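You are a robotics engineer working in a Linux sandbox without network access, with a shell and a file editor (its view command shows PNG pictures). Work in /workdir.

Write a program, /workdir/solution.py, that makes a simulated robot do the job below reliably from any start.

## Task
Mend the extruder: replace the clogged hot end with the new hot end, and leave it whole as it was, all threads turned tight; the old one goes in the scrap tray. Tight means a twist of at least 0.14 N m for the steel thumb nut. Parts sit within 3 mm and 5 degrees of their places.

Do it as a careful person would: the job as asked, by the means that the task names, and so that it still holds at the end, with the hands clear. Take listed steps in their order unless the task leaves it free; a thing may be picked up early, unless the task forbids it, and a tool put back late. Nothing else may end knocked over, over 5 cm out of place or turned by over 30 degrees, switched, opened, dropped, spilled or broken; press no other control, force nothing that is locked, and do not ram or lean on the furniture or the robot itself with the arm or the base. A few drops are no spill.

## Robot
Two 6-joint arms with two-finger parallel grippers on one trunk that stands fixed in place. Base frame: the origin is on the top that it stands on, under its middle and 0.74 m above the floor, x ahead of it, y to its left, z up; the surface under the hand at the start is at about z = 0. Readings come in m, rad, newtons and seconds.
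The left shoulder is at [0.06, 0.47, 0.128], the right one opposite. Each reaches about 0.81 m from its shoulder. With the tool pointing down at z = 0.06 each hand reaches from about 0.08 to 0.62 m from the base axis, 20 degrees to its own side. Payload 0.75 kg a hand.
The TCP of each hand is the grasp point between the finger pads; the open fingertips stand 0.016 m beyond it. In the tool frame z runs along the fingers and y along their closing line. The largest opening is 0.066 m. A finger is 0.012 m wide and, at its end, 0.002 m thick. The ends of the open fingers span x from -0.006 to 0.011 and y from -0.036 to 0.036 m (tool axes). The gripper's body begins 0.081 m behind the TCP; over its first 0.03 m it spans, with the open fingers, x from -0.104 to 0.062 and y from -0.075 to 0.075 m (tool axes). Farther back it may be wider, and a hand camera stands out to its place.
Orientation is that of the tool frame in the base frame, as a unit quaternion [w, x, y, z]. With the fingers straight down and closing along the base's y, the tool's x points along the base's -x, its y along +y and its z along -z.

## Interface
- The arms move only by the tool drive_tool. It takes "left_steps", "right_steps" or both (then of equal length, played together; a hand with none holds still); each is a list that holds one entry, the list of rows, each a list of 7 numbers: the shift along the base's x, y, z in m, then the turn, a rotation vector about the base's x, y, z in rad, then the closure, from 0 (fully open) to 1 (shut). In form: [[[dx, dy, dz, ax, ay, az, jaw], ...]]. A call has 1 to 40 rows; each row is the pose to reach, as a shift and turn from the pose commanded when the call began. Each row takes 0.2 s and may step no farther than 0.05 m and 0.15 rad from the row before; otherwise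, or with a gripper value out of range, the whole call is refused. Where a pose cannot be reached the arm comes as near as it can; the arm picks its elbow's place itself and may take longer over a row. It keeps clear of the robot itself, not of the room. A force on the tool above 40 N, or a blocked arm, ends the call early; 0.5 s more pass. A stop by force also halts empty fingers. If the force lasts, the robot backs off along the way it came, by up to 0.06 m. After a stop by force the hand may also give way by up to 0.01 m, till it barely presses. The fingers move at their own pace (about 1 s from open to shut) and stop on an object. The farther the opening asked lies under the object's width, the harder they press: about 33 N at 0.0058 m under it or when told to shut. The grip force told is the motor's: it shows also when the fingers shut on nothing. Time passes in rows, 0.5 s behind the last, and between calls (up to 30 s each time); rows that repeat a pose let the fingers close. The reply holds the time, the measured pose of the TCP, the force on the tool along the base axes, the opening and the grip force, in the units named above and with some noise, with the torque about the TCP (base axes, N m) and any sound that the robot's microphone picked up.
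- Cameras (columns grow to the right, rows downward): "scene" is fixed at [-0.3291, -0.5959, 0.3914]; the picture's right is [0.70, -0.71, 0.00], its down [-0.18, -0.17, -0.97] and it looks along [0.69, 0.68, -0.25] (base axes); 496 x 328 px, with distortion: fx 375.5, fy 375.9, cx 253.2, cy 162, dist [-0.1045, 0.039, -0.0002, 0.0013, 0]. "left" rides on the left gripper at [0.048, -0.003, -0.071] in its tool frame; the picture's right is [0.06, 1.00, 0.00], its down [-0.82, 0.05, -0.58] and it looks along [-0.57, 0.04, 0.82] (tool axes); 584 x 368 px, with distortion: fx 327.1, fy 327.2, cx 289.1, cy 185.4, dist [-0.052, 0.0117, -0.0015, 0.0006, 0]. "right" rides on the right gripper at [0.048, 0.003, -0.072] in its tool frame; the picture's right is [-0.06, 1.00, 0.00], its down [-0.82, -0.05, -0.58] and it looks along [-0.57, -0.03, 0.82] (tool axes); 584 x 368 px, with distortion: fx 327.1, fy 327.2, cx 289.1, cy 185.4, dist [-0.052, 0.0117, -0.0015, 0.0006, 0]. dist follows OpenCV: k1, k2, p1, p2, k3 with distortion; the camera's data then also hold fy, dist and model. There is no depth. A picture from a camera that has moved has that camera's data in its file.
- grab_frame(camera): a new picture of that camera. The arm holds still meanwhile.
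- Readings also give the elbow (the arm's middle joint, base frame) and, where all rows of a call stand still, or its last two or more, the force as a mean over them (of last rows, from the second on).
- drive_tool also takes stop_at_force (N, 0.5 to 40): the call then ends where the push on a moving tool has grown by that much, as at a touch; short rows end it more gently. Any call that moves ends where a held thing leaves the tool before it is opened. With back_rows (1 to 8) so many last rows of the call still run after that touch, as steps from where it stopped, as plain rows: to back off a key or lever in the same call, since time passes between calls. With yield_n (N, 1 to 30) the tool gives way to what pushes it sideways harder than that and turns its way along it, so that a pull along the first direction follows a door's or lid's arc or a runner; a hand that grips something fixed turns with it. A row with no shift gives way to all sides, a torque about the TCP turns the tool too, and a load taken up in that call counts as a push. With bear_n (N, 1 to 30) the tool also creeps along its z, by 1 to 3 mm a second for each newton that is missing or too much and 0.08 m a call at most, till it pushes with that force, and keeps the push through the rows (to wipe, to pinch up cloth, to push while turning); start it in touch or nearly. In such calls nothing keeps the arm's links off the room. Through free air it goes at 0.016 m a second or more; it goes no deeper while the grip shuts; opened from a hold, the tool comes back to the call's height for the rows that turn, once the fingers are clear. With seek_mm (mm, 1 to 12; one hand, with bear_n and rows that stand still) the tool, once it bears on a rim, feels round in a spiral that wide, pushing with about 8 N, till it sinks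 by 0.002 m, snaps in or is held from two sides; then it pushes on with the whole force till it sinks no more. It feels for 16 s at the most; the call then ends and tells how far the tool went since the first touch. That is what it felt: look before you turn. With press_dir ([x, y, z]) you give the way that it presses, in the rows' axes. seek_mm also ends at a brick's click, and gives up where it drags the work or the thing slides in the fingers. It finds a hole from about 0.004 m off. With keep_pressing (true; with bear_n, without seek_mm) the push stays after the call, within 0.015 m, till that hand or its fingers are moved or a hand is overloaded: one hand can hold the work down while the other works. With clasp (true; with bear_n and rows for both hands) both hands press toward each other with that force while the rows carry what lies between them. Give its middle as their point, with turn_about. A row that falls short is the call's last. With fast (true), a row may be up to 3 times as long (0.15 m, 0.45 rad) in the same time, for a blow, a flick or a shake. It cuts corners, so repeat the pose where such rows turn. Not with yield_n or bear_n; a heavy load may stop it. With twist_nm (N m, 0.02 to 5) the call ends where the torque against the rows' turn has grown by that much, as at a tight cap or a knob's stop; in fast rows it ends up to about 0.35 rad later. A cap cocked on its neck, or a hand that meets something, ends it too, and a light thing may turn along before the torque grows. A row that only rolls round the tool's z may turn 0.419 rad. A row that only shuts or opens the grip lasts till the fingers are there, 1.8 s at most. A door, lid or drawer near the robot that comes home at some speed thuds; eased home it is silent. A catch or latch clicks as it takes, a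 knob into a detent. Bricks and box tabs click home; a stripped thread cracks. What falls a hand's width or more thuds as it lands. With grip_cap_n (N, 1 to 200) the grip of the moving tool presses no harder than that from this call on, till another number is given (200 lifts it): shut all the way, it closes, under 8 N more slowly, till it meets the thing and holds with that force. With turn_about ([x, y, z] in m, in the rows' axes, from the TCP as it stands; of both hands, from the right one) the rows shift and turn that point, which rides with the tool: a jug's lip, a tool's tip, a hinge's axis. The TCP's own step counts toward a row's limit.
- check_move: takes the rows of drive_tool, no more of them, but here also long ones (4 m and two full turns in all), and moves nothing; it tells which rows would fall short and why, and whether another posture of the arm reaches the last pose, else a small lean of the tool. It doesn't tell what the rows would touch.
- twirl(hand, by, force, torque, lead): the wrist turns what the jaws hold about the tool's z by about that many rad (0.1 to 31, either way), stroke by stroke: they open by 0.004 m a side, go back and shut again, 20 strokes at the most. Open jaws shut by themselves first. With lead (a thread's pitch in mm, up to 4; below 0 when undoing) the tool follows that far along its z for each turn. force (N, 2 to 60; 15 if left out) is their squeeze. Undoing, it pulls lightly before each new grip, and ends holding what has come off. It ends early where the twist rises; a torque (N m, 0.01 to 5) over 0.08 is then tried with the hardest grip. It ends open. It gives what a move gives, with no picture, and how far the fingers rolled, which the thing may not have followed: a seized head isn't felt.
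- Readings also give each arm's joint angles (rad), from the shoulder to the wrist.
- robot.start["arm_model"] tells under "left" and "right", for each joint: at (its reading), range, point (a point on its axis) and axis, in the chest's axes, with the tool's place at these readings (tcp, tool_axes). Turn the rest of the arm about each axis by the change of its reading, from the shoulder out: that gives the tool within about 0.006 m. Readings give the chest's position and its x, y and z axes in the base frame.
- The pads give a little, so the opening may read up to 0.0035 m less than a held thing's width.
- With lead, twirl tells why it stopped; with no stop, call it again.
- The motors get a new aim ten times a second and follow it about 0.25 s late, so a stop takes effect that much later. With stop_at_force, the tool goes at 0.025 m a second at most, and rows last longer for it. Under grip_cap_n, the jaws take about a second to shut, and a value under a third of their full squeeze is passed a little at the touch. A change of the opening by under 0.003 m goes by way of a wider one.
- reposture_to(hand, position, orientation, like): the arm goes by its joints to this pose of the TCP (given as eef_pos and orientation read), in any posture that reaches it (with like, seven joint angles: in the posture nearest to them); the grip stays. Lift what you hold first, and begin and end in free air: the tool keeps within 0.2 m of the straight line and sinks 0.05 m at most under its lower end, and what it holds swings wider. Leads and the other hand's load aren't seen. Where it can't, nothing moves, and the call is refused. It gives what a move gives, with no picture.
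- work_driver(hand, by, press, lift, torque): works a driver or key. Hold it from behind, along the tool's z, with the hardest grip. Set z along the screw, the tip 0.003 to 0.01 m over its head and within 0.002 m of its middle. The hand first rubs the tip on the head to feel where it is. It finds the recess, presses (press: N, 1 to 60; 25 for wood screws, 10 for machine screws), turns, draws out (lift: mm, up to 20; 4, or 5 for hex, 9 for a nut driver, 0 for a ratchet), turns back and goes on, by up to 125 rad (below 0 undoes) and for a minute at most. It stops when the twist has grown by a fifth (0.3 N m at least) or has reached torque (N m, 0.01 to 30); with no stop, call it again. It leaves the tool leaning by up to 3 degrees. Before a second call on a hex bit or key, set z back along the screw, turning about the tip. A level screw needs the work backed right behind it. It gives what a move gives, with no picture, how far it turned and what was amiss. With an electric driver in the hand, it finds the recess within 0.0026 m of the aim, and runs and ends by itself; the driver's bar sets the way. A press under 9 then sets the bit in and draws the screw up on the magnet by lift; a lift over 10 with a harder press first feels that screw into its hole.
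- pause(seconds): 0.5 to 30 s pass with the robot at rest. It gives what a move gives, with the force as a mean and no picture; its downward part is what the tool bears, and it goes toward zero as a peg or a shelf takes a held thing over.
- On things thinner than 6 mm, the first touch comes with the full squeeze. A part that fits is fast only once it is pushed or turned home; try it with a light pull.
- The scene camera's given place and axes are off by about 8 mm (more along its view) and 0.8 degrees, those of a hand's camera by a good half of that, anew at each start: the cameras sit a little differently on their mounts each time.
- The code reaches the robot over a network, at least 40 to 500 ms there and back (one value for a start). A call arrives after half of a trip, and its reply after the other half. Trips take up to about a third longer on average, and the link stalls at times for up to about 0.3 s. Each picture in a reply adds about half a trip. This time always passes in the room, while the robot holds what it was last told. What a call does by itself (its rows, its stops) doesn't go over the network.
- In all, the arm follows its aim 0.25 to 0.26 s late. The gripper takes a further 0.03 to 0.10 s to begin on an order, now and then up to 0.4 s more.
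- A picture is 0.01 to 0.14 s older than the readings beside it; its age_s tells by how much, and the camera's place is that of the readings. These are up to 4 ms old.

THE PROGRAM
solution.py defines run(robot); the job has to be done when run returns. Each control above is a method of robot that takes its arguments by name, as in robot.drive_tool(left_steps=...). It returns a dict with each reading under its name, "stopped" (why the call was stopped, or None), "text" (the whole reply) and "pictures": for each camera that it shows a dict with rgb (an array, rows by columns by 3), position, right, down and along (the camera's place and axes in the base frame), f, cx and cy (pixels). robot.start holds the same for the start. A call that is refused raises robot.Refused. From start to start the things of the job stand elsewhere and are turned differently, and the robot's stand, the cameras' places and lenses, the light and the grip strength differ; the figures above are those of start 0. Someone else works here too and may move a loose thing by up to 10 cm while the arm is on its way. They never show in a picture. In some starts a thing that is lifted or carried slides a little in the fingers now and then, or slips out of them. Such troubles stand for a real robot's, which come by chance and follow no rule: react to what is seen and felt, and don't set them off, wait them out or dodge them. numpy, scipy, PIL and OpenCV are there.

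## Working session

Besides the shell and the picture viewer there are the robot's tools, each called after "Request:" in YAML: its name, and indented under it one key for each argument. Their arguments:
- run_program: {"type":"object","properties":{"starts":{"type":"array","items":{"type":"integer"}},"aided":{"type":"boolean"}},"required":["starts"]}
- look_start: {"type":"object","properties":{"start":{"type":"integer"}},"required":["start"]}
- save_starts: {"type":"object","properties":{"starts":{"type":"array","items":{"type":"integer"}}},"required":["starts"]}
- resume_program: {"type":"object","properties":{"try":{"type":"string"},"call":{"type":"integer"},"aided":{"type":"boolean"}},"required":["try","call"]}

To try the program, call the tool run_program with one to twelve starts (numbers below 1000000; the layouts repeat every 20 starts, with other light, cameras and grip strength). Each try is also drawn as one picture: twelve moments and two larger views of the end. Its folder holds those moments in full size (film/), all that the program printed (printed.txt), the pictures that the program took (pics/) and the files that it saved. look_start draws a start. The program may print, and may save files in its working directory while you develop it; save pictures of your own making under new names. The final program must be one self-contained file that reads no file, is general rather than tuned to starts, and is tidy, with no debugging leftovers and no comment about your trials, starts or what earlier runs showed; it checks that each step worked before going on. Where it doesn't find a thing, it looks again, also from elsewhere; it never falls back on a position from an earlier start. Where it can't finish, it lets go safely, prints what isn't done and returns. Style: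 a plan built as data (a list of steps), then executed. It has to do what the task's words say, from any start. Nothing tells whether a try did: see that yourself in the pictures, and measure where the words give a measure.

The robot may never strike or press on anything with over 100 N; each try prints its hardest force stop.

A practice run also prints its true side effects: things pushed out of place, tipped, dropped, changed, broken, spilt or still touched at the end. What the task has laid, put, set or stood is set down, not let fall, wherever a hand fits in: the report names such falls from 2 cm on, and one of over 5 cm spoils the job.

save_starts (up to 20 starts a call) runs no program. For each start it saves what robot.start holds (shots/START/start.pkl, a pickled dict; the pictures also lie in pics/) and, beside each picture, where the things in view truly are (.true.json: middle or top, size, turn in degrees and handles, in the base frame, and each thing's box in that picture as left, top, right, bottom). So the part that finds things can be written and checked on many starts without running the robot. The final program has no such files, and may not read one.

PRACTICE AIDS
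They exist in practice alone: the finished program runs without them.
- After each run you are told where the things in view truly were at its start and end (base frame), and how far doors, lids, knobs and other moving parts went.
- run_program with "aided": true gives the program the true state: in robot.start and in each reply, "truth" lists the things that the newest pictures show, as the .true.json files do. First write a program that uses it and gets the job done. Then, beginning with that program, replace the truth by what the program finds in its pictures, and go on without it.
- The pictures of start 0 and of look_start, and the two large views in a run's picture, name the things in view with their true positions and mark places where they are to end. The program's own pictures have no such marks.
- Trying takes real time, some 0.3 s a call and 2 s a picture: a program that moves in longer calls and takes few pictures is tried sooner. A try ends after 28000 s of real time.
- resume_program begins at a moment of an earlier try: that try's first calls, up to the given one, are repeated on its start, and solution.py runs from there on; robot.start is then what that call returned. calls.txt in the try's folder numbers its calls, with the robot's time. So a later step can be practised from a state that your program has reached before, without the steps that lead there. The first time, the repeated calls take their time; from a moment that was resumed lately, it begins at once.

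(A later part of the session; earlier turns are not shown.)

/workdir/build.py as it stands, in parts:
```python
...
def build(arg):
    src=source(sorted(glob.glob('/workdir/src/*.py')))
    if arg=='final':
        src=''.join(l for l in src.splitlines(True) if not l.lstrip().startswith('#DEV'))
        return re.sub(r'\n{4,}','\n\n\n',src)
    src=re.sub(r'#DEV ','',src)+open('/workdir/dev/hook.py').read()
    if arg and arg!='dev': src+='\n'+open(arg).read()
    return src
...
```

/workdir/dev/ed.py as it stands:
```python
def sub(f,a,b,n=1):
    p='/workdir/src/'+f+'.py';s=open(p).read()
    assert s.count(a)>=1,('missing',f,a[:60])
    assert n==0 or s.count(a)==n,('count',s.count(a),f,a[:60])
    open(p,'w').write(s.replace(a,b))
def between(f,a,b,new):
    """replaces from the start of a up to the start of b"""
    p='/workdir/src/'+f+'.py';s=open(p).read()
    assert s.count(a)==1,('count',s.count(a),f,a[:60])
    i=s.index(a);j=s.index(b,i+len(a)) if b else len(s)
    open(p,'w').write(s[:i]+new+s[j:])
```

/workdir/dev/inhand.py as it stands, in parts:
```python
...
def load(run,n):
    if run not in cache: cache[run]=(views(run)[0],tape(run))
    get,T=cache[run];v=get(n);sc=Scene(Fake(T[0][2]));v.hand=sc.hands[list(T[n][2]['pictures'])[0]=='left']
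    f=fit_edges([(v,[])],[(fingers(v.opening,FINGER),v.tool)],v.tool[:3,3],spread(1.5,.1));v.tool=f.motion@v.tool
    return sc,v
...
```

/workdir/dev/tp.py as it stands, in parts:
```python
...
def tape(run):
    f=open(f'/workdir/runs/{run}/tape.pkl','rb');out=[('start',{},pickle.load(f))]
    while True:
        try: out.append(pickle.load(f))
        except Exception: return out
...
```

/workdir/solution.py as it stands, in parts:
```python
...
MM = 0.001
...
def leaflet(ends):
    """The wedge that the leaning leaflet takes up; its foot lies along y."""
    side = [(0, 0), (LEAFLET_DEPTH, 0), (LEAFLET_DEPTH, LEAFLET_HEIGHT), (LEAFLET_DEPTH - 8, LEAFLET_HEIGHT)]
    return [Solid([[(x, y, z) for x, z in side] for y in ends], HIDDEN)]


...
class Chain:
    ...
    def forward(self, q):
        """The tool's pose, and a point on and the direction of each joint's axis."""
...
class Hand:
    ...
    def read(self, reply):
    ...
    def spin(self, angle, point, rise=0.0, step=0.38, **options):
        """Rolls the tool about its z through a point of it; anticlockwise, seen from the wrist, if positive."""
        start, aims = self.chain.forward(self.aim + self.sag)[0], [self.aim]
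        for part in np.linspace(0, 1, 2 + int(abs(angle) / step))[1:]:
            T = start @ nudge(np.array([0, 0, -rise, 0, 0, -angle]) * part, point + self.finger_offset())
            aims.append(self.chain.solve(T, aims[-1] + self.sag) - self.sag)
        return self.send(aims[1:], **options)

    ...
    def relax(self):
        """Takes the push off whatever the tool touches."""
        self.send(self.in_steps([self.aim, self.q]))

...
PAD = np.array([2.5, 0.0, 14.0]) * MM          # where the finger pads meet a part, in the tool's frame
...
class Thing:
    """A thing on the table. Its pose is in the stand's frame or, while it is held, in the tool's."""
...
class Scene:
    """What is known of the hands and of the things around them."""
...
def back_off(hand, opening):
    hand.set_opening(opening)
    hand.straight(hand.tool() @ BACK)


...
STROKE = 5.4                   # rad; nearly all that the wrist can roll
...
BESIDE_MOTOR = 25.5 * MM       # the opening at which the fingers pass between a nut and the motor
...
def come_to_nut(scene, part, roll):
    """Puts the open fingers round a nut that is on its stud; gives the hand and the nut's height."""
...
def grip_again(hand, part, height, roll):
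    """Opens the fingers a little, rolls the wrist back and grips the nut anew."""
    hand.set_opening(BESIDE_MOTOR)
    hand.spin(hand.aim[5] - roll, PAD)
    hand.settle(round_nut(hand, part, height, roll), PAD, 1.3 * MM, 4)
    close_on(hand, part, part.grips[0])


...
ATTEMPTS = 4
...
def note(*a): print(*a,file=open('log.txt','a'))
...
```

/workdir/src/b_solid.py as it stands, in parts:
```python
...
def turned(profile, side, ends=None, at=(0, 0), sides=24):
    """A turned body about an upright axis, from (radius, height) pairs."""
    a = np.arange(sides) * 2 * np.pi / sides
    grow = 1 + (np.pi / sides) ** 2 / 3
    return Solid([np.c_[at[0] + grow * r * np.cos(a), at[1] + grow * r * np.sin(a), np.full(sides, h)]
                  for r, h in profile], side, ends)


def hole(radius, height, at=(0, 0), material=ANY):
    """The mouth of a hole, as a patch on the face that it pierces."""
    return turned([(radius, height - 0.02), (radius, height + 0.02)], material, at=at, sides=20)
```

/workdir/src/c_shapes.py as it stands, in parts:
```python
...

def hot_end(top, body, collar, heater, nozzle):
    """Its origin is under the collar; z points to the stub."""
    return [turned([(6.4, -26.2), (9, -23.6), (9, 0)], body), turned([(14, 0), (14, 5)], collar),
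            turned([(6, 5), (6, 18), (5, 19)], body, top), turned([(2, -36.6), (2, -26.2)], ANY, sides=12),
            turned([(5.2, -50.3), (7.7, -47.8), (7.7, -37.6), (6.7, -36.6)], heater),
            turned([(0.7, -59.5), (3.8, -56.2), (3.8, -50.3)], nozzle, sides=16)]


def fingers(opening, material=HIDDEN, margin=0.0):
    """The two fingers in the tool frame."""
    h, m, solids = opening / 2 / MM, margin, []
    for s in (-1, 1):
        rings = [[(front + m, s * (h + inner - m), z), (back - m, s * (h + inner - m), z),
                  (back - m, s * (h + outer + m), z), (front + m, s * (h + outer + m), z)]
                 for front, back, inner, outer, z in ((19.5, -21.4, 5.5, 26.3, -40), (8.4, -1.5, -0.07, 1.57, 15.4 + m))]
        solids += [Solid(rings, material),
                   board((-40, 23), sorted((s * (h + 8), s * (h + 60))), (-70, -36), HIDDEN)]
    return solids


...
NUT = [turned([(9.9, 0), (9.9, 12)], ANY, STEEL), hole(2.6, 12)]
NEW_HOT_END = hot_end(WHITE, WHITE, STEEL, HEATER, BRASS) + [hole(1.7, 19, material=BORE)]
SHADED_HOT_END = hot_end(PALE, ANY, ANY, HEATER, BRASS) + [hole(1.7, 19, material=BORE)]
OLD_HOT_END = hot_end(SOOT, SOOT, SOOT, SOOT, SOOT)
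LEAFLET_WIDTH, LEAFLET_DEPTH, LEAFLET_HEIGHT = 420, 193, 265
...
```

```bash
cd /workdir && grep -n "#40[0-9] \|#41[0-9] " runs/019_start29/log.txt | head -3; awk '/ #400 /,/ #442 /' runs/019_start29/log.txt | grep -v "creep\|settle" | cut -c1-190 | head -90
```

```text
842: #400 919s drive r 4  F [-0.6, 3.3, -0.9] Tz 0.03 w 0.05 0.1  
844: #401 921s drive r 4  F [0.5, -0.2, -0.8] Tz -0.01 w 0.05 0.1  
846: #402 922s drive r 4  F [-0.9, 2.2, -1.7] Tz 0.07 w 0.05 0.0  
 #400 919s drive r 4  F [-0.6, 3.3, -0.9] Tz 0.03 w 0.05 0.1  
 #401 921s drive r 4  F [0.5, -0.2, -0.8] Tz -0.01 w 0.05 0.1  
 #402 922s drive r 4  F [-0.9, 2.2, -1.7] Tz 0.07 w 0.05 0.0  
 #403 924s drive r 4  F [-0.6, 0.4, -1.5] Tz 0.02 w 0.05 0.1  
 #404 926s drive r 4  F [-0.7, 1.7, -2.7] Tz 0.03 w 0.05 0.1  
 #405 928s drive r 4  F [-0.9, 0.3, 0.2] Tz 0.02 w 0.05 0.0  
 #406 929s drive r 4  F [-1.0, 3.6, -0.3] Tz 0.03 w 0.05 0.0  
 #407 931s drive r 4  F [-0.3, 2.8, 0.4] Tz -0.02 w 0.05 0.1  
 #408 933s drive r 2  F [-1.0, 4.4, -2.0] Tz 0.02 w 0.0 26.6  
TROUBLE put_on the fingers haven't got the motor unit
 #409 934s drive r 1  F [-1.4, 6.2, -1.5] Tz 0.02 w 0.0 26.1  
 #410 936s drive r 2  F [1.6, -3.2, -0.8] Tz -0.04 w 0.025 0.0  
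 #411 939s drive r 9  F [-0.5, -1.9, -1.9] Tz 0.04 w 0.025 0.0  
off seat motor unit [-258.9   -97.37  -91.33   -0.02    0.2    30.06]
best grip motor unit right [-252.27  -93.56   41.64  173.82   46.67   -0.31] 2
travel right [-252.13  -93.5    86.64] (1, np.float64(0.087))
 #412 941s drive r 4  F [-0.6, 5.0, -1.0] Tz 0.01 w 0.025 0.0  
 #413 943s drive r 2  F [0.6, 0.6, 0.0] Tz -0.02 w 0.0655 0.0  
 #414 pic right
match motor unit 414 [-2.   -1.78  0.02 -0.43  0.05 -0.9 ] sd [1.23 2.04 1.49 2.23 1.78 1.05] share 0.11 35 alike 0.45
guess motor unit 414 0.48 [-274.39  -52.77   -0.     -0.     -0.   -165.  ]
match motor unit 414 [-13.02   5.55   0.62   0.     0.28  13.94] sd [0.2  0.19 0.35 0.3  0.6  0.13] share 0.69 162 alike 0.80
best grip motor unit right [-293.87  -50.89   41.66   44.9  -174.02   -0.06] 2
travel right [-293.65  -50.87   86.66] (52, np.float64(0.261))
 #415 956s drive r 40  F [1.4, -5.5, -4.3] Tz -0.01 w 0.0655 0.0  
 #416 960s drive r 15  F [0.2, -2.0, -2.3] Tz 0.0 w 0.0655 0.1  
 #417 pic right
match motor unit 417 [ 0.96  0.08  2.75 -2.99  3.72 -0.19] sd [0.12 0.19 0.38 0.27 0.22 0.12] share 0.55 214 alike 0.77
 #418 963s drive r 2  F [-0.1, 0.3, -1.6] Tz -0.01 w 0.0495 0.2  
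 #419 964s drive r 4  F [-0.5, -0.2, -1.8] Tz -0.01 w 0.0495 0.1  
 #420 966s drive r 4  F [-0.6, 3.8, -1.2] Tz 0.05 w 0.0495 0.2  
 #421 968s drive r 4  F [-1.5, 3.0, -0.8] Tz 0.01 w 0.0495 0.1  
 #422 970s drive r 4  F [-0.5, 0.1, -0.7] Tz -0.01 w 0.0495 0.0  
 #423 971s drive r 4  F [-0.9, 5.0, -0.2] Tz -0.03 w 0.0495 0.0  
 #424 973s drive r 4  F [-1.3, 0.9, -0.7] Tz 0.02 w 0.0495 0.0  
 #425 975s drive r 4  F [0.2, -1.1, -0.9] Tz -0.04 w 0.0495 0.1  
 #426 977s drive r 4  F [-1.0, 1.8, -0.3] Tz 0.05 w 0.0495 0.0  
 #427 978s drive r 4  F [0.4, 0.5, -2.7] Tz -0.02 w 0.0495 0.1  
 #428 980s drive r 4  F [0.2, 1.1, -0.8] Tz -0.01 w 0.0495 0.1  
 #429 982s drive r 4  F [-0.8, 2.5, -1.2] Tz 0.03 w 0.0495 0.1  
 #430 983s drive r 4  F [0.0, -0.2, -2.1] Tz 0.0 w 0.0495 0.1  
 #431 985s drive r 2  F [0.2, 1.2, -0.5] Tz 0.01 w 0.0345 32.4  
 #432 986s drive r 4  F [-1.0, 4.7, -3.3] Tz 0.0 w 0.0345 33.5  
 #433 988s drive r 4  F [0.4, -4.1, -4.2] Tz 0.03 w 0.0345 32.9  
 #434 990s drive r 4  F [-0.3, 1.2, -1.8] Tz 0.02 w 0.0345 32.9  
 #435 992s drive r 4  F [2.1, -4.6, -3.4] Tz 0.06 w 0.0345 33.3  
 #436 pic right
match motor unit 436 [-0.97  0.39  2.48 -0.19  1.17 -0.19] sd [0.17 0.14 0.29 0.22 0.26 0.09] share 0.49 218 alike 0.72
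match motor unit 436 [-0.08  0.63  0.91  1.01  7.02  0.19] sd [0.35 0.18 0.58 0.47 0.48 0.14] share 0.47 212 alike 0.73
match motor unit 436 [-1.08  0.35  2.67 -0.21 -5.67 -0.17] sd [0.15 0.13 0.26 0.2  0.24 0.09] share 0.50 223 alike 0.74
in hand motor unit [-1.05  0.56  3.66  0.11  1.36 -0.24]
travel right [  9.61   0.61 169.94] (44, np.float64(0.22))
 #437 1003s drive r 40  F [-3.9, -8.5, -6.1] Tz -0.04 w 0.0345 32.8  
 #438 1005s drive r 7  F [3.2, 5.0, -0.2] Tz 0.02 w 0.0345 32.6  
 #439 pic right
stand right [ 0.12 -0.2   0.23  0.12  0.27 -0.03] sd [0.09 0.31 0.32 0.36 0.17 0.08] 0.97 251
match motor unit 439 [-0.5  -0.22  0.9  -0.11  0.6  -0.04] sd [0.17 0.15 0.27 0.21 0.28 0.11] share 0.28 123 alike 0.69
match motor unit 439 [-0.21 -0.09  0.39 -0.08  7.24 -0.04] sd [0.17 0.15 0.26 0.21 0.27 0.12] share 0.30 135 alike 0.68
match motor unit 439 [-0.69 -0.36  1.23 -0.27 -6.15 -0.06] sd [0.16 0.14 0.25 0.2  0.27 0.11] share 0.28 123 alike 0.67
match motor unit 439 [-0.89 -0.48  1.59 -0.36  1.08 -0.11] sd [0.16 0.12 0.25 0.19 0.27 0.11] share 0.27 120 alike 0.67
match motor unit 439 [-0.07 -0.03  0.12 -0.13  0.09 -0.03] sd [0.16 0.11 0.24 0.19 0.26 0.11] share 0.27 120 alike 0.68
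match motor unit 439 [-0.89 -0.51  0.91 -0.02  9.48 -1.8 ] sd [0.16 0.17 0.22 0.22 0.45 0.23] share 0.28 120 alike 0.69
match motor unit 439 [ 0.09 -0.02  0.35 -0.24  3.42  1.63] sd [0.16 0.14 0.24 0.19 0.26 0.11] share 0.28 122 alike 0.68
match motor unit 439 [-2.58 -0.36  3.24 -0.96 -4.3  -1.71] sd [0.28 0.19 0.34 0.31 0.51 0.36] share 0.20 90 alike 0.63
match motor unit 439 [ 0.7   0.13 -0.42  0.52 -4.45  1.69] sd [0.26 0.15 0.29 0.22 0.45 0.12] share 0.26 111 alike 0.66
match motor unit 439 [-4.05  0.04 -0.46 -0.11  0.46  0.15] sd [0.41 0.86 0.82 0.8  3.51 0.6 ] share 0.14 45 alike 0.56
match motor unit 439 [0.06 0.01 0.06 0.04 0.62 0.03] sd [0.39 0.45 0.57 0.47 3.28 0.48] share 0.15 47 alike 0.56
match motor unit 439 [-9.27  0.11 -3.08 -0.03  4.55 -0.03] sd [0.11 0.24 0.19 0.43 0.17 0.16] share 0.24 106 alike 0.46
match motor unit 439 [-0.01 -0.    0.01 -0.1   0.02 -0.03] sd [0.11 0.22 0.18 0.47 0.17 0.17] share 0.24 104 alike 0.46
 #440 1012s drive r 4  F [2.2, 3.2, -0.7] Tz 0.01 w 0.0345 33.3  
 #441 1013s drive r 4  F [2.0, 3.1, -1.8] Tz 0.0 w 0.0345 33.2  
travel right [-251.77  -94.54   62.44] (25, np.float64(0.196))
 #442 1020s drive r 28  F [-1.0, 2.8, -2.4] Tz 0.05 w 0.0345 32.8  
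```

```bash
cd /workdir && cat dev/viz.py | head -40; cat dev/tp.py
```

```text
def overlay(view,bodies,others=(),s=2,box=None,reach=2):
    im=np.clip(255*(np.maximum(view.rgb,0)/255.)**0.7,0,255).astype(np.uint8)[:,:,::-1]
    im=cv2.resize(im,None,fx=s,fy=s,interpolation=cv2.INTER_CUBIC)
    o=Outline(view,bodies,others)
    if len(o.points):
        px=view.project(o.points);f,w=o.match(view,reach);e=np.linalg.norm(f-px,axis=1)
        for p,ww,ee in zip(px,w,e):
            c=(0,255,0) if ww>.2 and ee<1 else (0,255,255) if ww>.2 else (0,0,255)
            cv2.circle(im,(int((p[0]+.5)*s*16-8),int((p[1]+.5)*s*16-8)),14,c,-1,cv2.LINE_AA,4)
    if box: im=im[box[1]*s:box[3]*s,box[0]*s:box[2]*s]
    return im
def grid(ims,cols,out):
    h=max(i.shape[0] for i in ims);w=max(i.shape[1] for i in ims)
    W=np.zeros((h*(-(-len(ims)//cols)),w*cols,3),np.uint8)
    for k,i in enumerate(ims): W[(k//cols)*h:(k//cols)*h+i.shape[0],(k%cols)*w:(k%cols)*w+i.shape[1]]=i
    cv2.imwrite(out,W)
def q2R(q): return Rotation.from_quat([q[1],q[2],q[3],q[0]]).as_matrix()
def readT(o,side): return pose(o[side+'_eef_pos'],q2R(o[side+'_orientation']))
import pickle,time
np.set_printoptions(suppress=True,linewidth=200,precision=2)
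"""tp.py RUN cols scale n1 n2 ... : montage of tape pictures -> pics/m.png ; optional CROP=x0,y0,x1,y1"""
import sys,pickle,os,numpy as np,cv2
def tape(run):
    f=open(f'/workdir/runs/{run}/tape.pkl','rb');out=[('start',{},pickle.load(f))]
    while True:
        try: out.append(pickle.load(f))
        except Exception: return out
if __name__=='__main__':
    T=tape(sys.argv[1]);cols=int(sys.argv[2]);s=float(sys.argv[3]);ims=[]
    ns=[int(a) for a in sys.argv[4:]] or [i for i,t in enumerate(T) if t[0]=='grab_frame']
    for n in ns:
        im=np.array(list(T[n][2]['pictures'].values())[0]['rgb'])[:,:,::-1]
        if 'CROP' in os.environ: x0,y0,x1,y1=map(int,os.environ['CROP'].split(','));im=im[y0:y1,x0:x1]
        im=cv2.resize((255*(im/255.)**.8).astype(np.uint8),None,fx=s,fy=s,interpolation=cv2.INTER_CUBIC if s>1 else cv2.INTER_AREA);cv2.putText(im,str(n),(3,14),0,.5,(0,255,255),1);ims.append(im)
    h=max(i.shape[0] for i in ims);w=max(i.shape[1] for i in ims);W=np.zeros((h*(-(-len(ims)//cols)),w*cols,3),np.uint8)
    for k,i in enumerate(ims): W[(k//cols)*h:(k//cols)*h+i.shape[0],(k%cols)*w:(k%cols)*w+i.shape[1]]=i
    cv2.imwrite('/workdir/pics/m.png',W)
```

```bash
cd /workdir && python dev/tp.py 019_start29 2 1.0 392 414 417 436; grep -n "pic right" runs/019_start29/log.txt | awk -F'#' '{print $2}' | awk '$1>385 && $1<420' | tr '\n' ' '
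```

```text
396 pic right 398 pic right 414 pic right 417 pic right Traceback (most recent call last):
  File "/workdir/dev/tp.py", line 12, in <module>
    im=np.array(list(T[n][2]['pictures'].values())[0]['rgb'])[:,:,::-1]
                ~~~~~~~~~~~~~~~~~~~~~~~~~~~~~~~~~~^^^
IndexError: list index out of range
```

```bash
cd /workdir && python dev/tp.py 019_start29 2 1.0 398 414 417 436
```

```text
(no output)
```

View /workdir/pics/m.png

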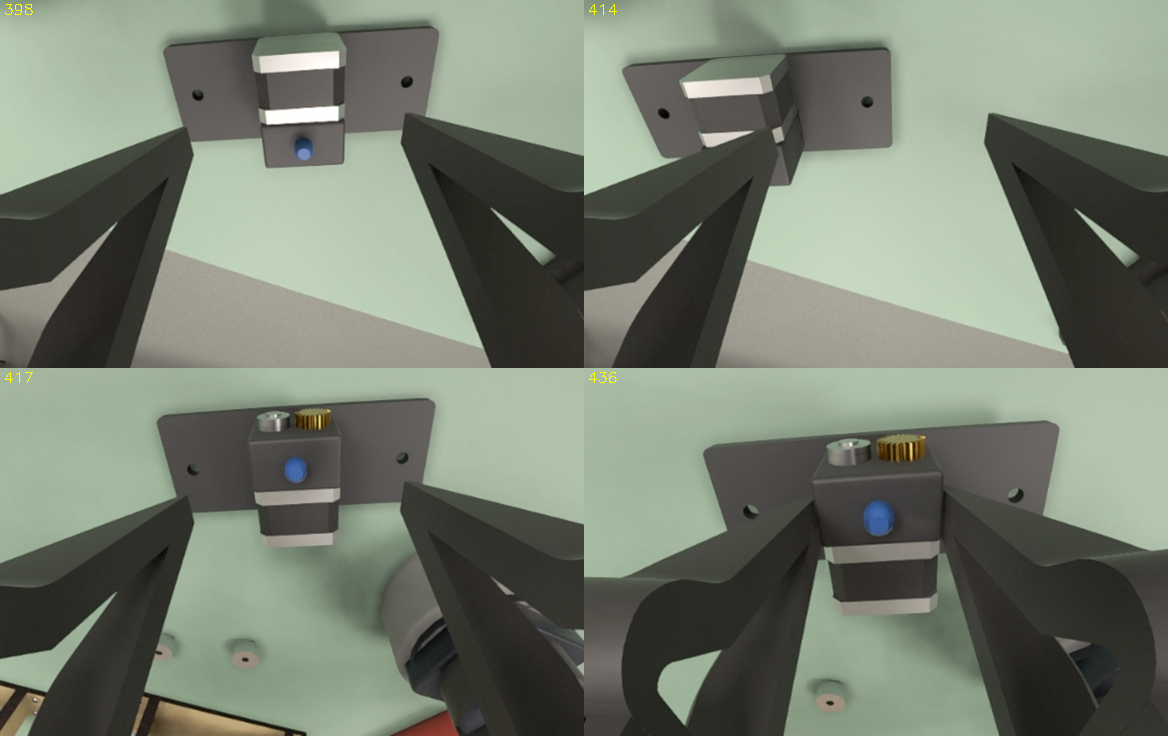

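```bash
cd /workdir && awk '/===== put in the new/,0' runs/019_start20/log.txt | awk '/enter new/,0' | grep -v "settle" | cut -c1-170 | head -120
```

```text
enter new hot end (0, 0) [ 0.33 -0.14 52.25 -1.8   0.41  0.  ]
 #358 772s drive r 4  F [0.1, -1.2, -0.1] Tz 0.1 w 0.0109 33.1  
   creep [ 0.3  -0.01 -2.7  -0.34 -0.04 -0.3 ]
 #359 773s drive r 4  F [2.3, 1.8, -2.0] Tz 0.17 w 0.0109 33.3  
   creep [ 0.49 -1.12 -0.44  0.12 -0.05 -0.35]
 #360 775s drive r 4  F [0.9, 2.6, -2.3] Tz 0.17 w 0.0109 32.5  
   creep [ 0.37 -1.04  0.19  0.04 -0.12 -0.2 ]
 #361 776s drive r 4  F [-0.1, 1.1, -2.3] Tz 0.04 w 0.0109 33.0  
   creep [ 0.17 -1.05 -0.28  0.18 -0.17 -0.59]
 #362 778s drive r 4  F [-0.7, 1.3, -0.8] Tz -0.02 w 0.0109 32.7  
   creep [ 0.14 -0.46 -1.37 -0.11 -0.26 -0.31]
 #363 779s drive r 4  F [-0.7, -0.3, -0.9] Tz 0.15 w 0.0109 32.5  
   creep [-0.88 -0.48 -0.22  0.19 -0.29 -0.32]
 #364 781s drive r 4  F [0.9, 0.4, -1.8] Tz 0.09 w 0.0109 32.5  
   creep [-0.06 -1.07  0.13  0.13 -0.04 -0.69]
 #365 782s drive r 4  F [0.4, 0.8, -1.4] Tz 0.03 w 0.0109 33.5  
   creep [ 0.02 -0.88 -0.84 -0.05 -0.03 -0.59]
 #366 784s drive r 4  F [0.1, 2.4, -2.2] Tz -0.07 w 0.0109 32.9  
   creep [ 0.29 -0.79 -0.12  0.05 -0.24 -0.47]
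 #367 785s drive r 4  F [0.2, 2.5, -2.6] Tz -0.04 w 0.0109 33.1  
   creep [ 0.09 -0.69 -0.38  0.05 -0.14 -0.67]
 #368 786s drive r 4  F [0.6, 2.8, -2.6] Tz -0.05 w 0.0109 33.0  
   creep [ 0.36 -0.8  -0.35  0.13 -0.19 -0.55]
 #369 788s drive r 4  F [-0.7, -0.2, -0.5] Tz 0.04 w 0.0109 33.3  
   creep [ 0.15 -0.9  -2.64 -0.09 -0.12 -0.62]
 #370 790s drive r 4  F [0.2, -1.6, 2.7] Tz 0.03 w 0.0109 33.0  
   creep [-0.47 -1.72 -6.73 -0.35  0.21 -0.69]
lowered (0, 0) [ 0.49  1.96 -2.2   0.35 -0.21  0.  ]
 #371 790s drive r 1  F [-0.6, 3.9, -3.4] Tz -0.09 w 0.0109 32.8  
 #372 792s drive r 2  F [0.2, -0.7, 0.1] Tz 0.17 w 0.0208 0.0  
 #373 794s drive r 9  F [0.6, 0.7, 0.4] Tz -0.06 w 0.0208 0.0  
 #374 796s drive r 2  F [0.0, -1.5, 1.4] Tz 0.03 w 0.066 0.1  
 #375 pic right
stand right [-1.43  0.09  0.24 -0.12 -0.18  0.13] sd [0.09 0.13 0.11 0.13 0.09 0.12] 0.95 398
match new hot end 375 [ 0.8  -1.04 -0.15 -0.04  1.46 -0.11] sd [1.27 0.75 1.17 1.33 1.29 3.78] share 0.73 40 alike 0.91
off seat new hot end [ 1.88  1.11 -2.28  0.08  1.31 -0.  ]
TROUBLE put_on the new hot end doesn't sit right
 #376 798s drive r 1  F [0.8, 0.0, -0.1] Tz 0.07 w 0.066 0.1  
off seat new hot end [ 1.88  1.11 -2.28  0.08  1.31 -0.  ]
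best grip new hot end right [ -18.79    0.94   95.6  -158.78   -0.93  -83.88] 29
travel right [-55.96   0.43 120.97] (4, np.float64(0.121))
 #377 803s drive r 7  F [-0.3, -1.4, -0.7] Tz 0.02 w 0.066 0.0  
 #378 pic right
stand right [-0.34 -0.2   0.12 -0.18 -0.14  0.01] sd [0.07 0.13 0.1  0.14 0.11 0.12] 0.93 404
match new hot end 378 [-1.43 -0.75  0.97 -0.15  1.17 -0.11] sd [0.99 0.54 1.07 0.98 1.19 3.58] share 0.86 65 alike 0.95
 #379 805s drive r 2  F [-0.5, 0.2, -0.9] Tz -0.03 w 0.0214 0.1  
 #380 807s drive r 4  F [0.2, -0.7, -0.3] Tz 0.06 w 0.0214 0.1  
 #381 809s drive r 4  F [0.9, 0.7, -1.7] Tz 0.02 w 0.0214 0.2  
   creep [-1.27  0.79  2.54  0.51  0.11  0.28]
 #382 810s drive r 4  F [0.3, 4.5, -0.7] Tz -0.12 w 0.0214 0.0  
   creep [0.48 0.88 1.94 0.41 0.11 0.25]
 #383 812s drive r 4  F [0.4, 4.4, -1.7] Tz -0.09 w 0.0214 0.0  
   creep [-0.46  0.37  2.54  0.56  0.03 -0.03]
 #384 813s drive r 4  F [0.0, 0.8, -1.1] Tz 0.06 w 0.0214 0.0  
   creep [ 0.57  1.47  1.43  0.4  -0.22  0.29]
 #385 814s drive r 4  F [-0.8, 2.8, -0.6] Tz -0.07 w 0.0214 0.1  
   creep [ 0.64  0.06  2.23  0.3  -0.11  0.  ]
 #386 816s drive r 4  F [1.1, 0.4, -0.1] Tz -0.02 w 0.0214 0.1  
   creep [-0.23  1.16  1.64  0.3   0.    0.28]
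 #387 817s drive r 4  F [-0.9, 0.2, -0.5] Tz 0.01 w 0.0214 0.1  
 #388 819s drive r 4  F [0.3, 0.8, 0.3] Tz 0.13 w 0.0214 0.1  
 #389 820s drive r 2  F [0.6, 1.3, 0.5] Tz -0.1 w 0.0109 32.2  
 #390 822s drive r 4  F [-0.1, 5.3, -1.5] Tz -0.15 w 0.0109 33.0  
   creep [ 0.64 -0.01  2.46  0.29 -0.24  0.41]
 #391 823s drive r 4  F [1.2, 4.6, -2.0] Tz -0.08 w 0.0109 33.1  
   creep [ 0.74 -0.01  3.6   0.04 -0.23  0.15]
 #392 825s drive r 4  F [0.5, 1.7, -2.3] Tz 0.1 w 0.0109 33.5  
   creep [ 0.69 -0.01  2.03 -0.07 -0.21  0.36]
 #393 826s drive r 4  F [-0.1, 1.4, -2.8] Tz -0.11 w 0.0109 33.0  
   creep [ 0.36  0.88  2.98  0.14 -0.3   0.2 ]
 #394 828s drive r 4  F [2.2, 3.5, -9.9] Tz 0.16 w 0.0109 33.1  
   creep [ 1.14  1.68 10.26  0.03 -0.86  0.4 ]
TROUBLE put_on the new hot end sticks
 #395 828s drive r 1  F [0.3, 3.9, -0.8] Tz -0.13 w 0.0109 32.8  
 #396 830s drive r 4  F [2.2, 5.8, -8.2] Tz 0.05 w 0.0109 33.0  
   creep [ 0.73  1.9   7.86  0.24 -0.67  0.77]
 #397 831s drive r 4  F [2.6, 0.7, -14.5] Tz 0.22 w 0.0109 32.6  
   creep [ 2.29  3.   14.61  0.39 -1.43  0.97]
 #398 832s drive r 1  F [0.8, -2.5, -0.5] Tz 0.19 w 0.0109 32.4  
 #399 834s drive r 2  F [0.5, 0.5, 0.2] Tz 0.06 w 0.0257 0.0  
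 #400 836s drive r 9  F [-0.5, -0.6, 0.2] Tz -0.14 w 0.0257 0.1  
travel right [-76.98 -72.81 222.2 ] (14, np.float64(0.222))
 #401 844s drive r 31  F [-0.8, 0.8, -0.1] Tz 0.0 w 0.0257 0.0  
 #402 845s drive r 2  F [-0.3, -1.3, -1.2] Tz 0.01 w 0.0657 0.0  
 #403 pic right
stand right [-0.38  0.01  0.42 -0.04 -0.56 -0.07] sd [0.24 0.23 0.41 0.22 0.21 0.16] 0.8 291
match new hot end 403 [ 0.01 -0.46 -0.01 -0.22 -0.32  0.12] sd [1.55 1.47 1.6  1.95 1.99 3.92] share 0.46 26 alike 0.70
off seat new hot end [-3.57 -5.26 25.06 -0.38  4.75  0.  ]
best grip new hot end right [ -22.83   -7.81  123.55 -154.66  -18.33  -75.77] 56
travel right [-57.3  -16.72 151.07] (15, np.float64(0.217))
 #404 856s drive r 33  F [0.5, 4.7, -0.2] Tz -0.13 w 0.0657 0.1  
 #405 pic right
match new hot end 405 [ 0.35 -0.71 -0.24 -0.5  -0.92 -0.24] sd [0.76 0.54 0.91 0.98 1.01 3.45] share 0.55 62 alike 0.77
 #406 858s drive r 2  F [-0.1, 1.9, -1.9] Tz 0.12 w 0.0211 0.0  
 #407 860s drive r 4  F [0.5, 2.2, 0.3] Tz 0.12 w 0.0211 0.0  
 #408 861s drive r 4  F [0.1, 1.3, 1.0] Tz 0.13 w 0.0211 0.1  
   creep [-0.62  0.38 -0.35 -0.09  0.    0.08]
 #409 862s drive r 4  F [1.0, 1.0, -0.5] Tz 0.16 w 0.0211 0.0  
   creep [-1.83  0.65  0.43  0.    0.28  0.27]
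 #410 864s drive r 4  F [1.6, 1.2, -1.2] Tz 0.17 w 0.0211 0.0  
   creep [-0.24  1.04  1.99  0.17 -0.2   0.2 ]
 #411 865s drive r 4  F [0.8, 1.0, -1.0] Tz 0.01 w 0.0211 0.1  
   creep [-0.05  1.52  1.95  0.14 -0.2   0.18]
 #412 867s drive r 4  F [-0.2, 1.7, -1.6] Tz 0.03 w 0.0211 0.1  
   creep [ 0.75  1.41  2.52  0.15 -0.18  0.06]
 #413 868s drive r 4  F [-0.1, -0.5, -1.6] Tz 0.0 w 0.0211 0.1  
   creep [ 0.54  1.49  2.89  0.41 -0.04  0.2 ]
 #414 870s drive r 4  F [0.3, 1.0, 0.4] Tz -0.01 w 0.0211 0.0  
 #415 871s drive r 4  F [1.1, 3.0, 1.0] Tz -0.16 w 0.0211 0.0  
 #416 873s drive r 4  F [0.5, 3.0, -1.1] Tz -0.11 w 0.0211 0.1  
 #417 874s drive r 4  F [0.7, -1.1, -0.4] Tz 0.15 w 0.0211 0.1  
 #418 876s drive r 2  F [0.1, 2.7, 0.6] Tz -0.14 w 0.0109 33.1  
 #419 877s drive r 4  F [1.4, 3.1, -6.4] Tz 0.06 w 0.0109 33.5  
   creep [ 0.64  0.59  7.11  0.38 -0.67  0.41]
 #420 879s drive r 4  F [3.5, 9.9, -13.7] Tz -0.13 w 0.0109 33.0  
   creep [ 1.61  1.08 14.32  0.59 -1.16  0.61]
TROUBLE put_on the new hot end sticks
 #421 880s drive r 1  F [0.3, 1.1, -0.1] Tz -0.18 w 0.0109 33.1  
 #422 881s drive r 4  F [3.5, 3.5, -9.4] Tz 0.23 w 0.0109 33.2  
   creep [ 0.36  0.5   7.38 -0.1  -0.43  0.56]
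```

```bash
cd /workdir && ls -t dev | head -40; cat build.py; awk '/===== screw on the right/,/tightened right/' runs/019_start33/log.txt | grep -v "settle\|creep" | cut -c1-150 | tail -125 | grep "twist\|w 0.025" | awk '{printf "%s | ", ($1=="twist") ? $2" "$3 : $1" "$6" "$7" "$8}'; echo
```

```text
hotfit.py
t.py
e1.py
feas.py
hook.py
inhand.py
recal.py
model.py
seq.py
replay.py
sol_018.py
body.py
x_body.py
env.py
ed.py
b1.py
x4.py
a8.py
x.py
x3.py
a7.py
a6.py
a5.py
x1.py
x_common.py
a4.py
a3.py
a2.py
plot.py
x2.py
a1.py
tp.py
P3.pkl
t5.py
P2.pkl
t4.py
shapes_param.py
t3.py
ba1.pkl
t2.py
"""build.py [experiment.py] -> solution.py (dev build);  build.py final -> tidy build"""
import sys,glob,re
def source(files): return '\n'.join(open(f).read().rstrip('\n')+'\n' for f in files)
def build(arg):
    src=source(sorted(glob.glob('/workdir/src/*.py')))
    if arg=='final':
        src=''.join(l for l in src.splitlines(True) if not l.lstrip().startswith('#DEV'))
        return re.sub(r'\n{4,}','\n\n\n',src)
    src=re.sub(r'#DEV ','',src)+open('/workdir/dev/hook.py').read()
    if arg and arg!='dev': src+='\n'+open(arg).read()
    return src
if __name__=='__main__':
    s=build(sys.argv[1] if len(sys.argv)>1 else None);compile(s,'solution.py','exec');open('/workdir/solution.py','w').write(s);print(len(s.splitlines()),'lines')
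#476 F [1.8, 2.1, | #477 F [4.3, 6.3, | #478 F [1.4, 2.9, | #480 {'twist_nm': 0.11} F | #481 F [3.5, 4.3, | #482 F [4.3, 6.3, | #483 F [3.1, 2.3, | #485 {'twist_nm': 0.11} F | #486 F [-0.3, -0.4, | #487 F [3.0, 3.8, | #488 F [-0.3, -1.9, | #490 {'twist_nm': 0.11} F | #491 F [2.4, 5.4, | #492 F [4.1, 6.2, | #493 F [0.4, 0.1, | #494 F [-0.7, -0.7, | #496 {'twist_nm': 0.11} F | #497 F [3.1, 3.3, | #498 F [3.9, 5.0, | #499 F [-2.8, -4.3, | #501 {'twist_nm': 0.11} F | #502 F [1.6, 1.7, | #503 F [3.8, 4.7, | #504 F [1.3, 1.2, | #505 F [1.8, 2.6, | #507 {'twist_nm': 0.11} F | #508 F [2.6, 1.6, | #509 F [3.4, 4.4, | #510 F [-0.2, -0.7, | #511 F [-1.6, -3.5, | #513 {'twist_nm': 0.11} F | #514 F [0.3, -0.7, | #515 F [0.7, 1.4, | #516 F [1.2, 2.1, | #517 F [0.3, -1.2, | -2.593 0.102 | -2.482 0.152 | -2.357 0.132 | -2.226 0.08 | -2.102 0.064 | -2.0 0.159 | -1.884 0.178 | -1.75 0.112 | -1.622 0.073 | -1.497 0.044 | -1.383 0.075 | -1.269 0.106 | #532 F [-2.7, -2.9, | #533 F [4.1, 2.7, | #534 F [-0.7, -0.4, | -2.587 0.095 | -2.473 0.13 | -2.359 0.164 | -2.231 0.129 | -2.104 0.097 | -1.977 0.065 | -1.873 0.146 | -1.754 0.151 | #545 F [0.2, -0.2, | #546 F [-0.1, 0.8, | #547 F [-0.7, -0.4, | -2.587 0.071 | -2.473 0.102 | -2.36 0.144 | -2.237 0.128 | -2.107 0.084 | -1.98 0.049 | -1.87 0.101 | -1.758 0.146 | -1.63 0.107 | -1.5 0.054 | -1.368 -0.007 | -1.274 0.121 | -1.153 0.119 | 
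```

```bash
cd /workdir && head -30 dev/x4.py | cut -c1-220; echo ------; cat dev/x_body.py | head -20 | cut -c1-200; grep -n "" runs/019_start33/calls.txt | sed -n 512,520p | cut -c1-150
```

```text
def lift_to(h,T):
    q=h.joints(T)
    if q is None: note('unreachable',h.side,show(T));return False
    h.follow([h.q+(q-h.q)*k for k in np.linspace(0,1,2+int(np.abs(q-h.q).max()/.15))[1:]]);return True
def dn(x,y,z,yaw=0,pitch=0): return place_mm(x,y,z,yaw,pitch)@pose(axes=DOWN)
SWEEP=[(130,40,0),(110,260,0),(220,270,180),(240,260,0),(300,150,0),(280,160,-90),(180,130,-90),(200,200,90),(160,150,-135)]
def run(robot):
    robot=Tape(robot);sc=Scene(robot);R,L=sc.hands
    lift_to(L,dn(220,360,300))
    for h in (R,L):
        s=h.outward;first=h is R
        lift_to(h,dn(130,s*40,280) if first else dn(-50,s*30,250))
        v=h.look();sc.sight_fingers(v);T=sc.spot_extruder(v)
        if first:
            I=inverse(T);sc.calibration.state[24:]=[I[0,3],I[1,3],heading(I[:3,0])];G=sc.calibration.base();h.place(v);T=G@T
        sc.sight_stand(v,T);V=[v]
        for x,y,z,yaw,p in [(-30,20,210,0,0),(-10,50,210,-60,0),(10,50,210,-120,0),(-60,10,190,0,-25),(0,70,200,-90,-20),(-20,30,190,40,0),(-20,40,170,0,0)]:
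            if lift_to(h,dn(x,s*y,z,s*yaw,p)):
                v=h.look();sc.sight_fingers(v);sc.sight_stand(v);V.append(v)
        lift_to(h,dn(-30,s*60,270))
        for x,y,yaw in SWEEP:
            if lift_to(h,sc.calibration.base()@dn(x,s*y,285,s*yaw)): V.append(h.look())
        for v in V: h.place(v)
        lift_to(h,sc.calibration.base()@dn(220,s*360,300))
        note('worst',h.worst)
    _pk.dump(sc.calibration.state,open('state.pkl','wb'))
------
def body_pics(scene):
    R,L=scene.hands
    base=scene.calibration.base()
    T=base@place_mm(200,130,240)@pose(axes=DOWN)
    travel(scene,L,T)
    target=carry(T,[0,0,-0.09])
    # camera looks along +y
    best=None
    for pitch in (-100,-95,-105,-90,-110,-85):
        axes=base[:3,:3]@place_mm(0,0,0,90,pitch)[:3,:3]@DOWN
        V=pose(target-axes@(R.mount()[:3,3]+0.30*unit([-0.3,0,1])),axes)
        q=R.joints(V);note(pitch,q,axes)
        if q is not None: best=q;break
    R.follow([R.q+(best-R.q)*k/20 for k in range(1,21)])
    out=[]
    for k,(roll,op) in enumerate(((-2.6,66),(-1.8,66),(-1.0,66),(-.2,66),(.55,66),(1.35,66),(2.1,66),(2.1,30),(.55,30),(-1.0,30))):
        L.set_opening(op*MM);q=L.q.copy();q[5]=roll;L.follow([q])
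        v=R.look();out.append((v.n,v.pose,L.tool(),L.opening,L.q,L.skeleton(L.q)))
    _pk.dump(out,open('body.pkl','wb'))
PLAN=PLAN[:3]+[('body',body_pics)]
512:512 1192.3 s drive_tool
513:513 1194.3 s drive_tool
514:514 1196.1 s drive_tool
515:515 1197.6 s drive_tool
516:516 1199.4 s drive_tool
517:517 1201.2 s drive_tool
518:518 1202.7 s drive_tool
519:519 1203.8 s drive_tool
520:520 1205.0 s drive_tool
```

```bash
cd /workdir && cat > dev/res.py <<'E'
"""res.py RUN STEP [extra.py]: solution.py that carries on from plan step STEP of that run (use resume_program with the printed call)"""
import sys,pickle,zlib,base64,numpy as np
sys.path.insert(0,'/workdir');sys.path.insert(0,'/workdir/dev')
from build import build
run,step=sys.argv[1],int(sys.argv[2])
start=pickle.load(open(f'/workdir/runs/{run}/tape.pkl','rb'))
for p in start['pictures'].values(): p['rgb']=np.zeros_like(np.asarray(p['rgb']))
K=pickle.load(open(f'/workdir/runs/{run}/known{step:02d}.pkl','rb'))
blob=base64.b64encode(zlib.compress(pickle.dumps((start,K),4))).decode()
src=build('dev')+f'''
import zlib,base64
_start,_K=_pk.loads(zlib.decompress(base64.b64decode("{blob}")))
_init=Scene.__init__
def _resumed(sc,robot):
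    robot.start=_start;robot.n=_K['n'];_init(sc,robot);K=_K;c=sc.calibration
    c.state,c.covariance,sc.room,sc.untouched=K['state'],K['cov'],K['room'],K['untouched']
    mean,info=c.state.copy(),np.linalg.inv(c.covariance)
    class Prior(np.ndarray):
        def __matmul__(s,x): return np.asarray(s)@(x-mean)
    c.prior=info.view(Prior);c.prior.__class__.copy=lambda s: np.array(s)
    for i,(name,P,found,box) in enumerate(K['things']):
        if i>=len(sc.things): sc.things.append(Thing(name,leaflet(box[:,1]/MM),P))
        sc.things[i].pose,sc.things[i].found=P,found
    for h,(q,aim,sag,cl,pk,op) in zip(sc.hands,K['hands']): h.q,h.aim,h.sag,h.closure,h.parked,h.opening=q,aim,sag,cl,pk,op
Scene.__init__=_resumed
PLAN=PLAN[{step}:]
'''
if len(sys.argv)>3: src+=open(sys.argv[3]).read()
compile(src,'s','exec');open('/workdir/solution.py','w').write(src);print('resume',run,'at call',K['n'])
E
cat > dev/x_nut.py <<'E'
def probe(hand,part,sign,step=0.025,n=26):
    """static lag while turning in small steps; sign +1 undoes"""
    grip_again(hand,part,0.0,0.0)
    slack=hand.aim[5]-hand.q[5];out=[]
    for _ in range(n):
        hand.spin(sign*step,PAD);out.append(round(5*(hand.aim[5]-hand.q[5]),3))
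    note('PROBE',sign,'slack',round(5*slack,3),out);hand.relax()
def fast(hand,part,limits,step=0.38,angle=3.0):
    for lim in limits:
        grip_again(hand,part,0.0,-STROKE/2);q0=hand.q[5]
        start,aims=hand.chain.forward(hand.aim+hand.sag)[0],[hand.aim]
        done=hand.spin(-angle,PAD,step=step,twist_nm=lim)
        note('FAST',step,lim,'ran through' if done else 'STOP','turned',round(hand.q[5]-q0,2))
        hand.relax()
def exp(scene):
    part=scene.parts['right nut']
    hand,h=come_to_nut(scene,part,0.0)
    probe(hand,part,1,n=14)
    probe(hand,part,-1,0.04,40)
    fast(hand,part,(0.14,0.18,0.22,0.26,0.3,0.36))
    fast(hand,part,(0.18,0.22,0.26),0.1,1.5)
    probe(hand,part,1,n=14)
    probe(hand,part,-1,0.04,30)
    back_off(hand,BESIDE_MOTOR)
PLAN=[('exp',exp)];ATTEMPTS=1
E
python dev/res.py 019_start33 13 dev/x_nut.py
```

```text
resume 019_start33 at call 566
```

Request:
resume_program:
  try: "019_start33"
  call: 566

```text
start 33: the program ran to its end; ended at 1282 s after 6 calls; force stops 0; side effects: none; picture: runs/020_start33/film.png
truly, at the start (base frame, m): new hot end middle [0.195, -0.082, 0.011], turned -41.0 degrees; clamp plate middle [0.298, -0.09, 0.086], turned -90.0 degrees; motor unit middle [0.3, -0.09, 0.117], turned -90.0 degrees; steel thumb nut middle [0.302, -0.038, 0.104], turned -90.0 degrees; steel thumb nut middle [0.302, -0.142, 0.104], turned -90.0 degrees; scrap top [0.298, 0.129, 0.004], turned -108.0 degrees; extruder leaflet middle [0.476, -0.193, 0.133], turned -84.0 degrees; scrap tray middle [0.298, 0.129, 0.018], turned -108.0 degrees
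truly, at the end (base frame, m): clamp plate middle [0.297, -0.09, 0.086], turned -90.0 degrees; motor unit middle [0.299, -0.09, 0.117], turned -90.0 degrees; steel thumb nut middle [0.08, -0.151, 0.006], turned -175.0 degrees; steel thumb nut middle [0.302, -0.142, 0.104], turned -151.0 degrees; clogged hot end middle [0.296, 0.106, 0.015], turned -15.0 degrees; scrap top [0.299, 0.128, 0.004], turned -108.0 degrees; extruder leaflet middle [0.476, -0.193, 0.133], turned -84.0 degrees; scrap tray middle [0.299, 0.128, 0.018], turned -108.0 degrees
trouble 568 exp the right nut is not seen on its stud
Stopped, because the right nut is not seen on its stud. Not done: exp.
```

```bash
cd /workdir && cat runs/020_start33/log.txt | cut -c1-200; python dev/tp.py 020_start33 1 1.5 2
```

```text
===== exp 566
travel right [  3.31 -49.87 154.  ] (14, np.float64(0.179))
 #567 1270s drive r 18  F [-1.1, -1.1, -1.5] Tz -0.02 w 0.0655 0.1  
 #568 pic right
stand right [-0.44  0.15 -0.13  0.07 -0.06  0.01] sd [0.16 0.28 0.57 0.22 0.29 0.22] 0.48 71
TROUBLE exp the right nut is not seen on its stud
 #569 1273s drive r 1  F [-0.9, -1.6, -2.3] Tz -0.01 w 0.0655 0.1  
 #570 1274s drive r 2  F [-0.9, -1.3, -1.3] Tz -0.02 w 0.0655 0.0  
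 #571 1277s drive r 9  F [-0.4, 0.1, 0.0] Tz -0.04 w 0.0655 0.1  
 #572 1281s drive r 18  F [0.1, -0.5, 1.2] Tz 0.02 w 0.0655 0.1  
```

View /workdir/pics/m.png

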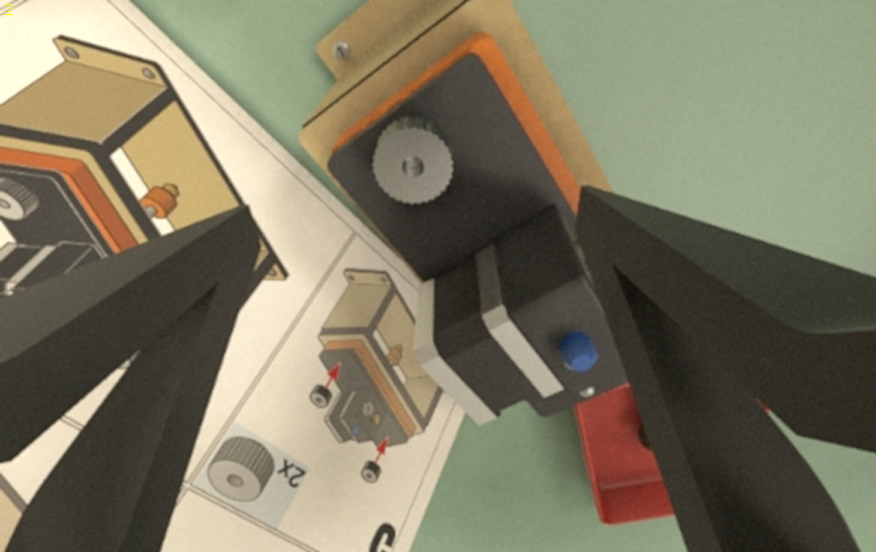

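```bash
cd /workdir && cat > /tmp/e.py <<'E'
import sys;sys.path.insert(0,'dev')
from ed import *
# 1 shapes
between('c_shapes','    return [turned([(6.4, -26.2)','\n\n\ndef fingers','''    return [turned([(6.7, -25.9), (8.9, -23.6), (8.9, 0)], body), turned([(13.4, 0), (13.4, 4.9)], collar),
            turned([(5.9, 4.9), (5.9, 18), (5, 19)], body, top), turned([(2, -36.2), (2, -25.9)], ANY, sides=12),
            turned([(5.2, -50.2), (7.7, -47.8), (7.7, -37.2), (6.7, -36.2)], heater),
            turned([(0.7, -59.5), (3.8, -56.2), (3.8, -50.2)], nozzle, sides=16),
            hole(1.5, 19, material=bore)]''')
sub('c_shapes','def hot_end(top, body, collar, heater, nozzle):','def hot_end(top, body, collar, heater, nozzle, bore):')
sub('c_shapes','hot_end(WHITE, WHITE, STEEL, HEATER, BRASS) + [hole(1.7, 19, material=BORE)]','hot_end(WHITE, WHITE, STEEL, HEATER, BRASS, BORE)')
sub('c_shapes','hot_end(PALE, ANY, ANY, HEATER, BRASS) + [hole(1.7, 19, material=BORE)]','hot_end(PALE, ANY, ANY, HEATER, BRASS, BORE)')
sub('c_shapes','hot_end(SOOT, SOOT, SOOT, SOOT, SOOT)','hot_end(SOOT, SOOT, SOOT, SOOT, SOOT, SOOT)')
E
python /tmp/e.py; cat dev/ed.py; sed -n 14,26p src/c_shapes.py
```

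```text
def sub(f,a,b,n=1):
    p='/workdir/src/'+f+'.py';s=open(p).read()
    assert s.count(a)>=1,('missing',f,a[:60])
    assert n==0 or s.count(a)==n,('count',s.count(a),f,a[:60])
    open(p,'w').write(s.replace(a,b))
def between(f,a,b,new):
    """replaces from the start of a up to the start of b"""
    p='/workdir/src/'+f+'.py';s=open(p).read()
    assert s.count(a)==1,('count',s.count(a),f,a[:60])
    i=s.index(a);j=s.index(b,i+len(a)) if b else len(s)
    open(p,'w').write(s[:i]+new+s[j:])


def hot_end(top, body, collar, heater, nozzle, bore):
    """Its origin is under the collar; z points to the stub."""
    return [turned([(6.7, -25.9), (8.9, -23.6), (8.9, 0)], body), turned([(13.4, 0), (13.4, 4.9)], collar),
            turned([(5.9, 4.9), (5.9, 18), (5, 19)], body, top), turned([(2, -36.2), (2, -25.9)], ANY, sides=12),
            turned([(5.2, -50.2), (7.7, -47.8), (7.7, -37.2), (6.7, -36.2)], heater),
            turned([(0.7, -59.5), (3.8, -56.2), (3.8, -50.2)], nozzle, sides=16),
            hole(1.5, 19, material=bore)]


def fingers(opening, material=HIDDEN, margin=0.0):
    """The two fingers in the tool frame."""
```

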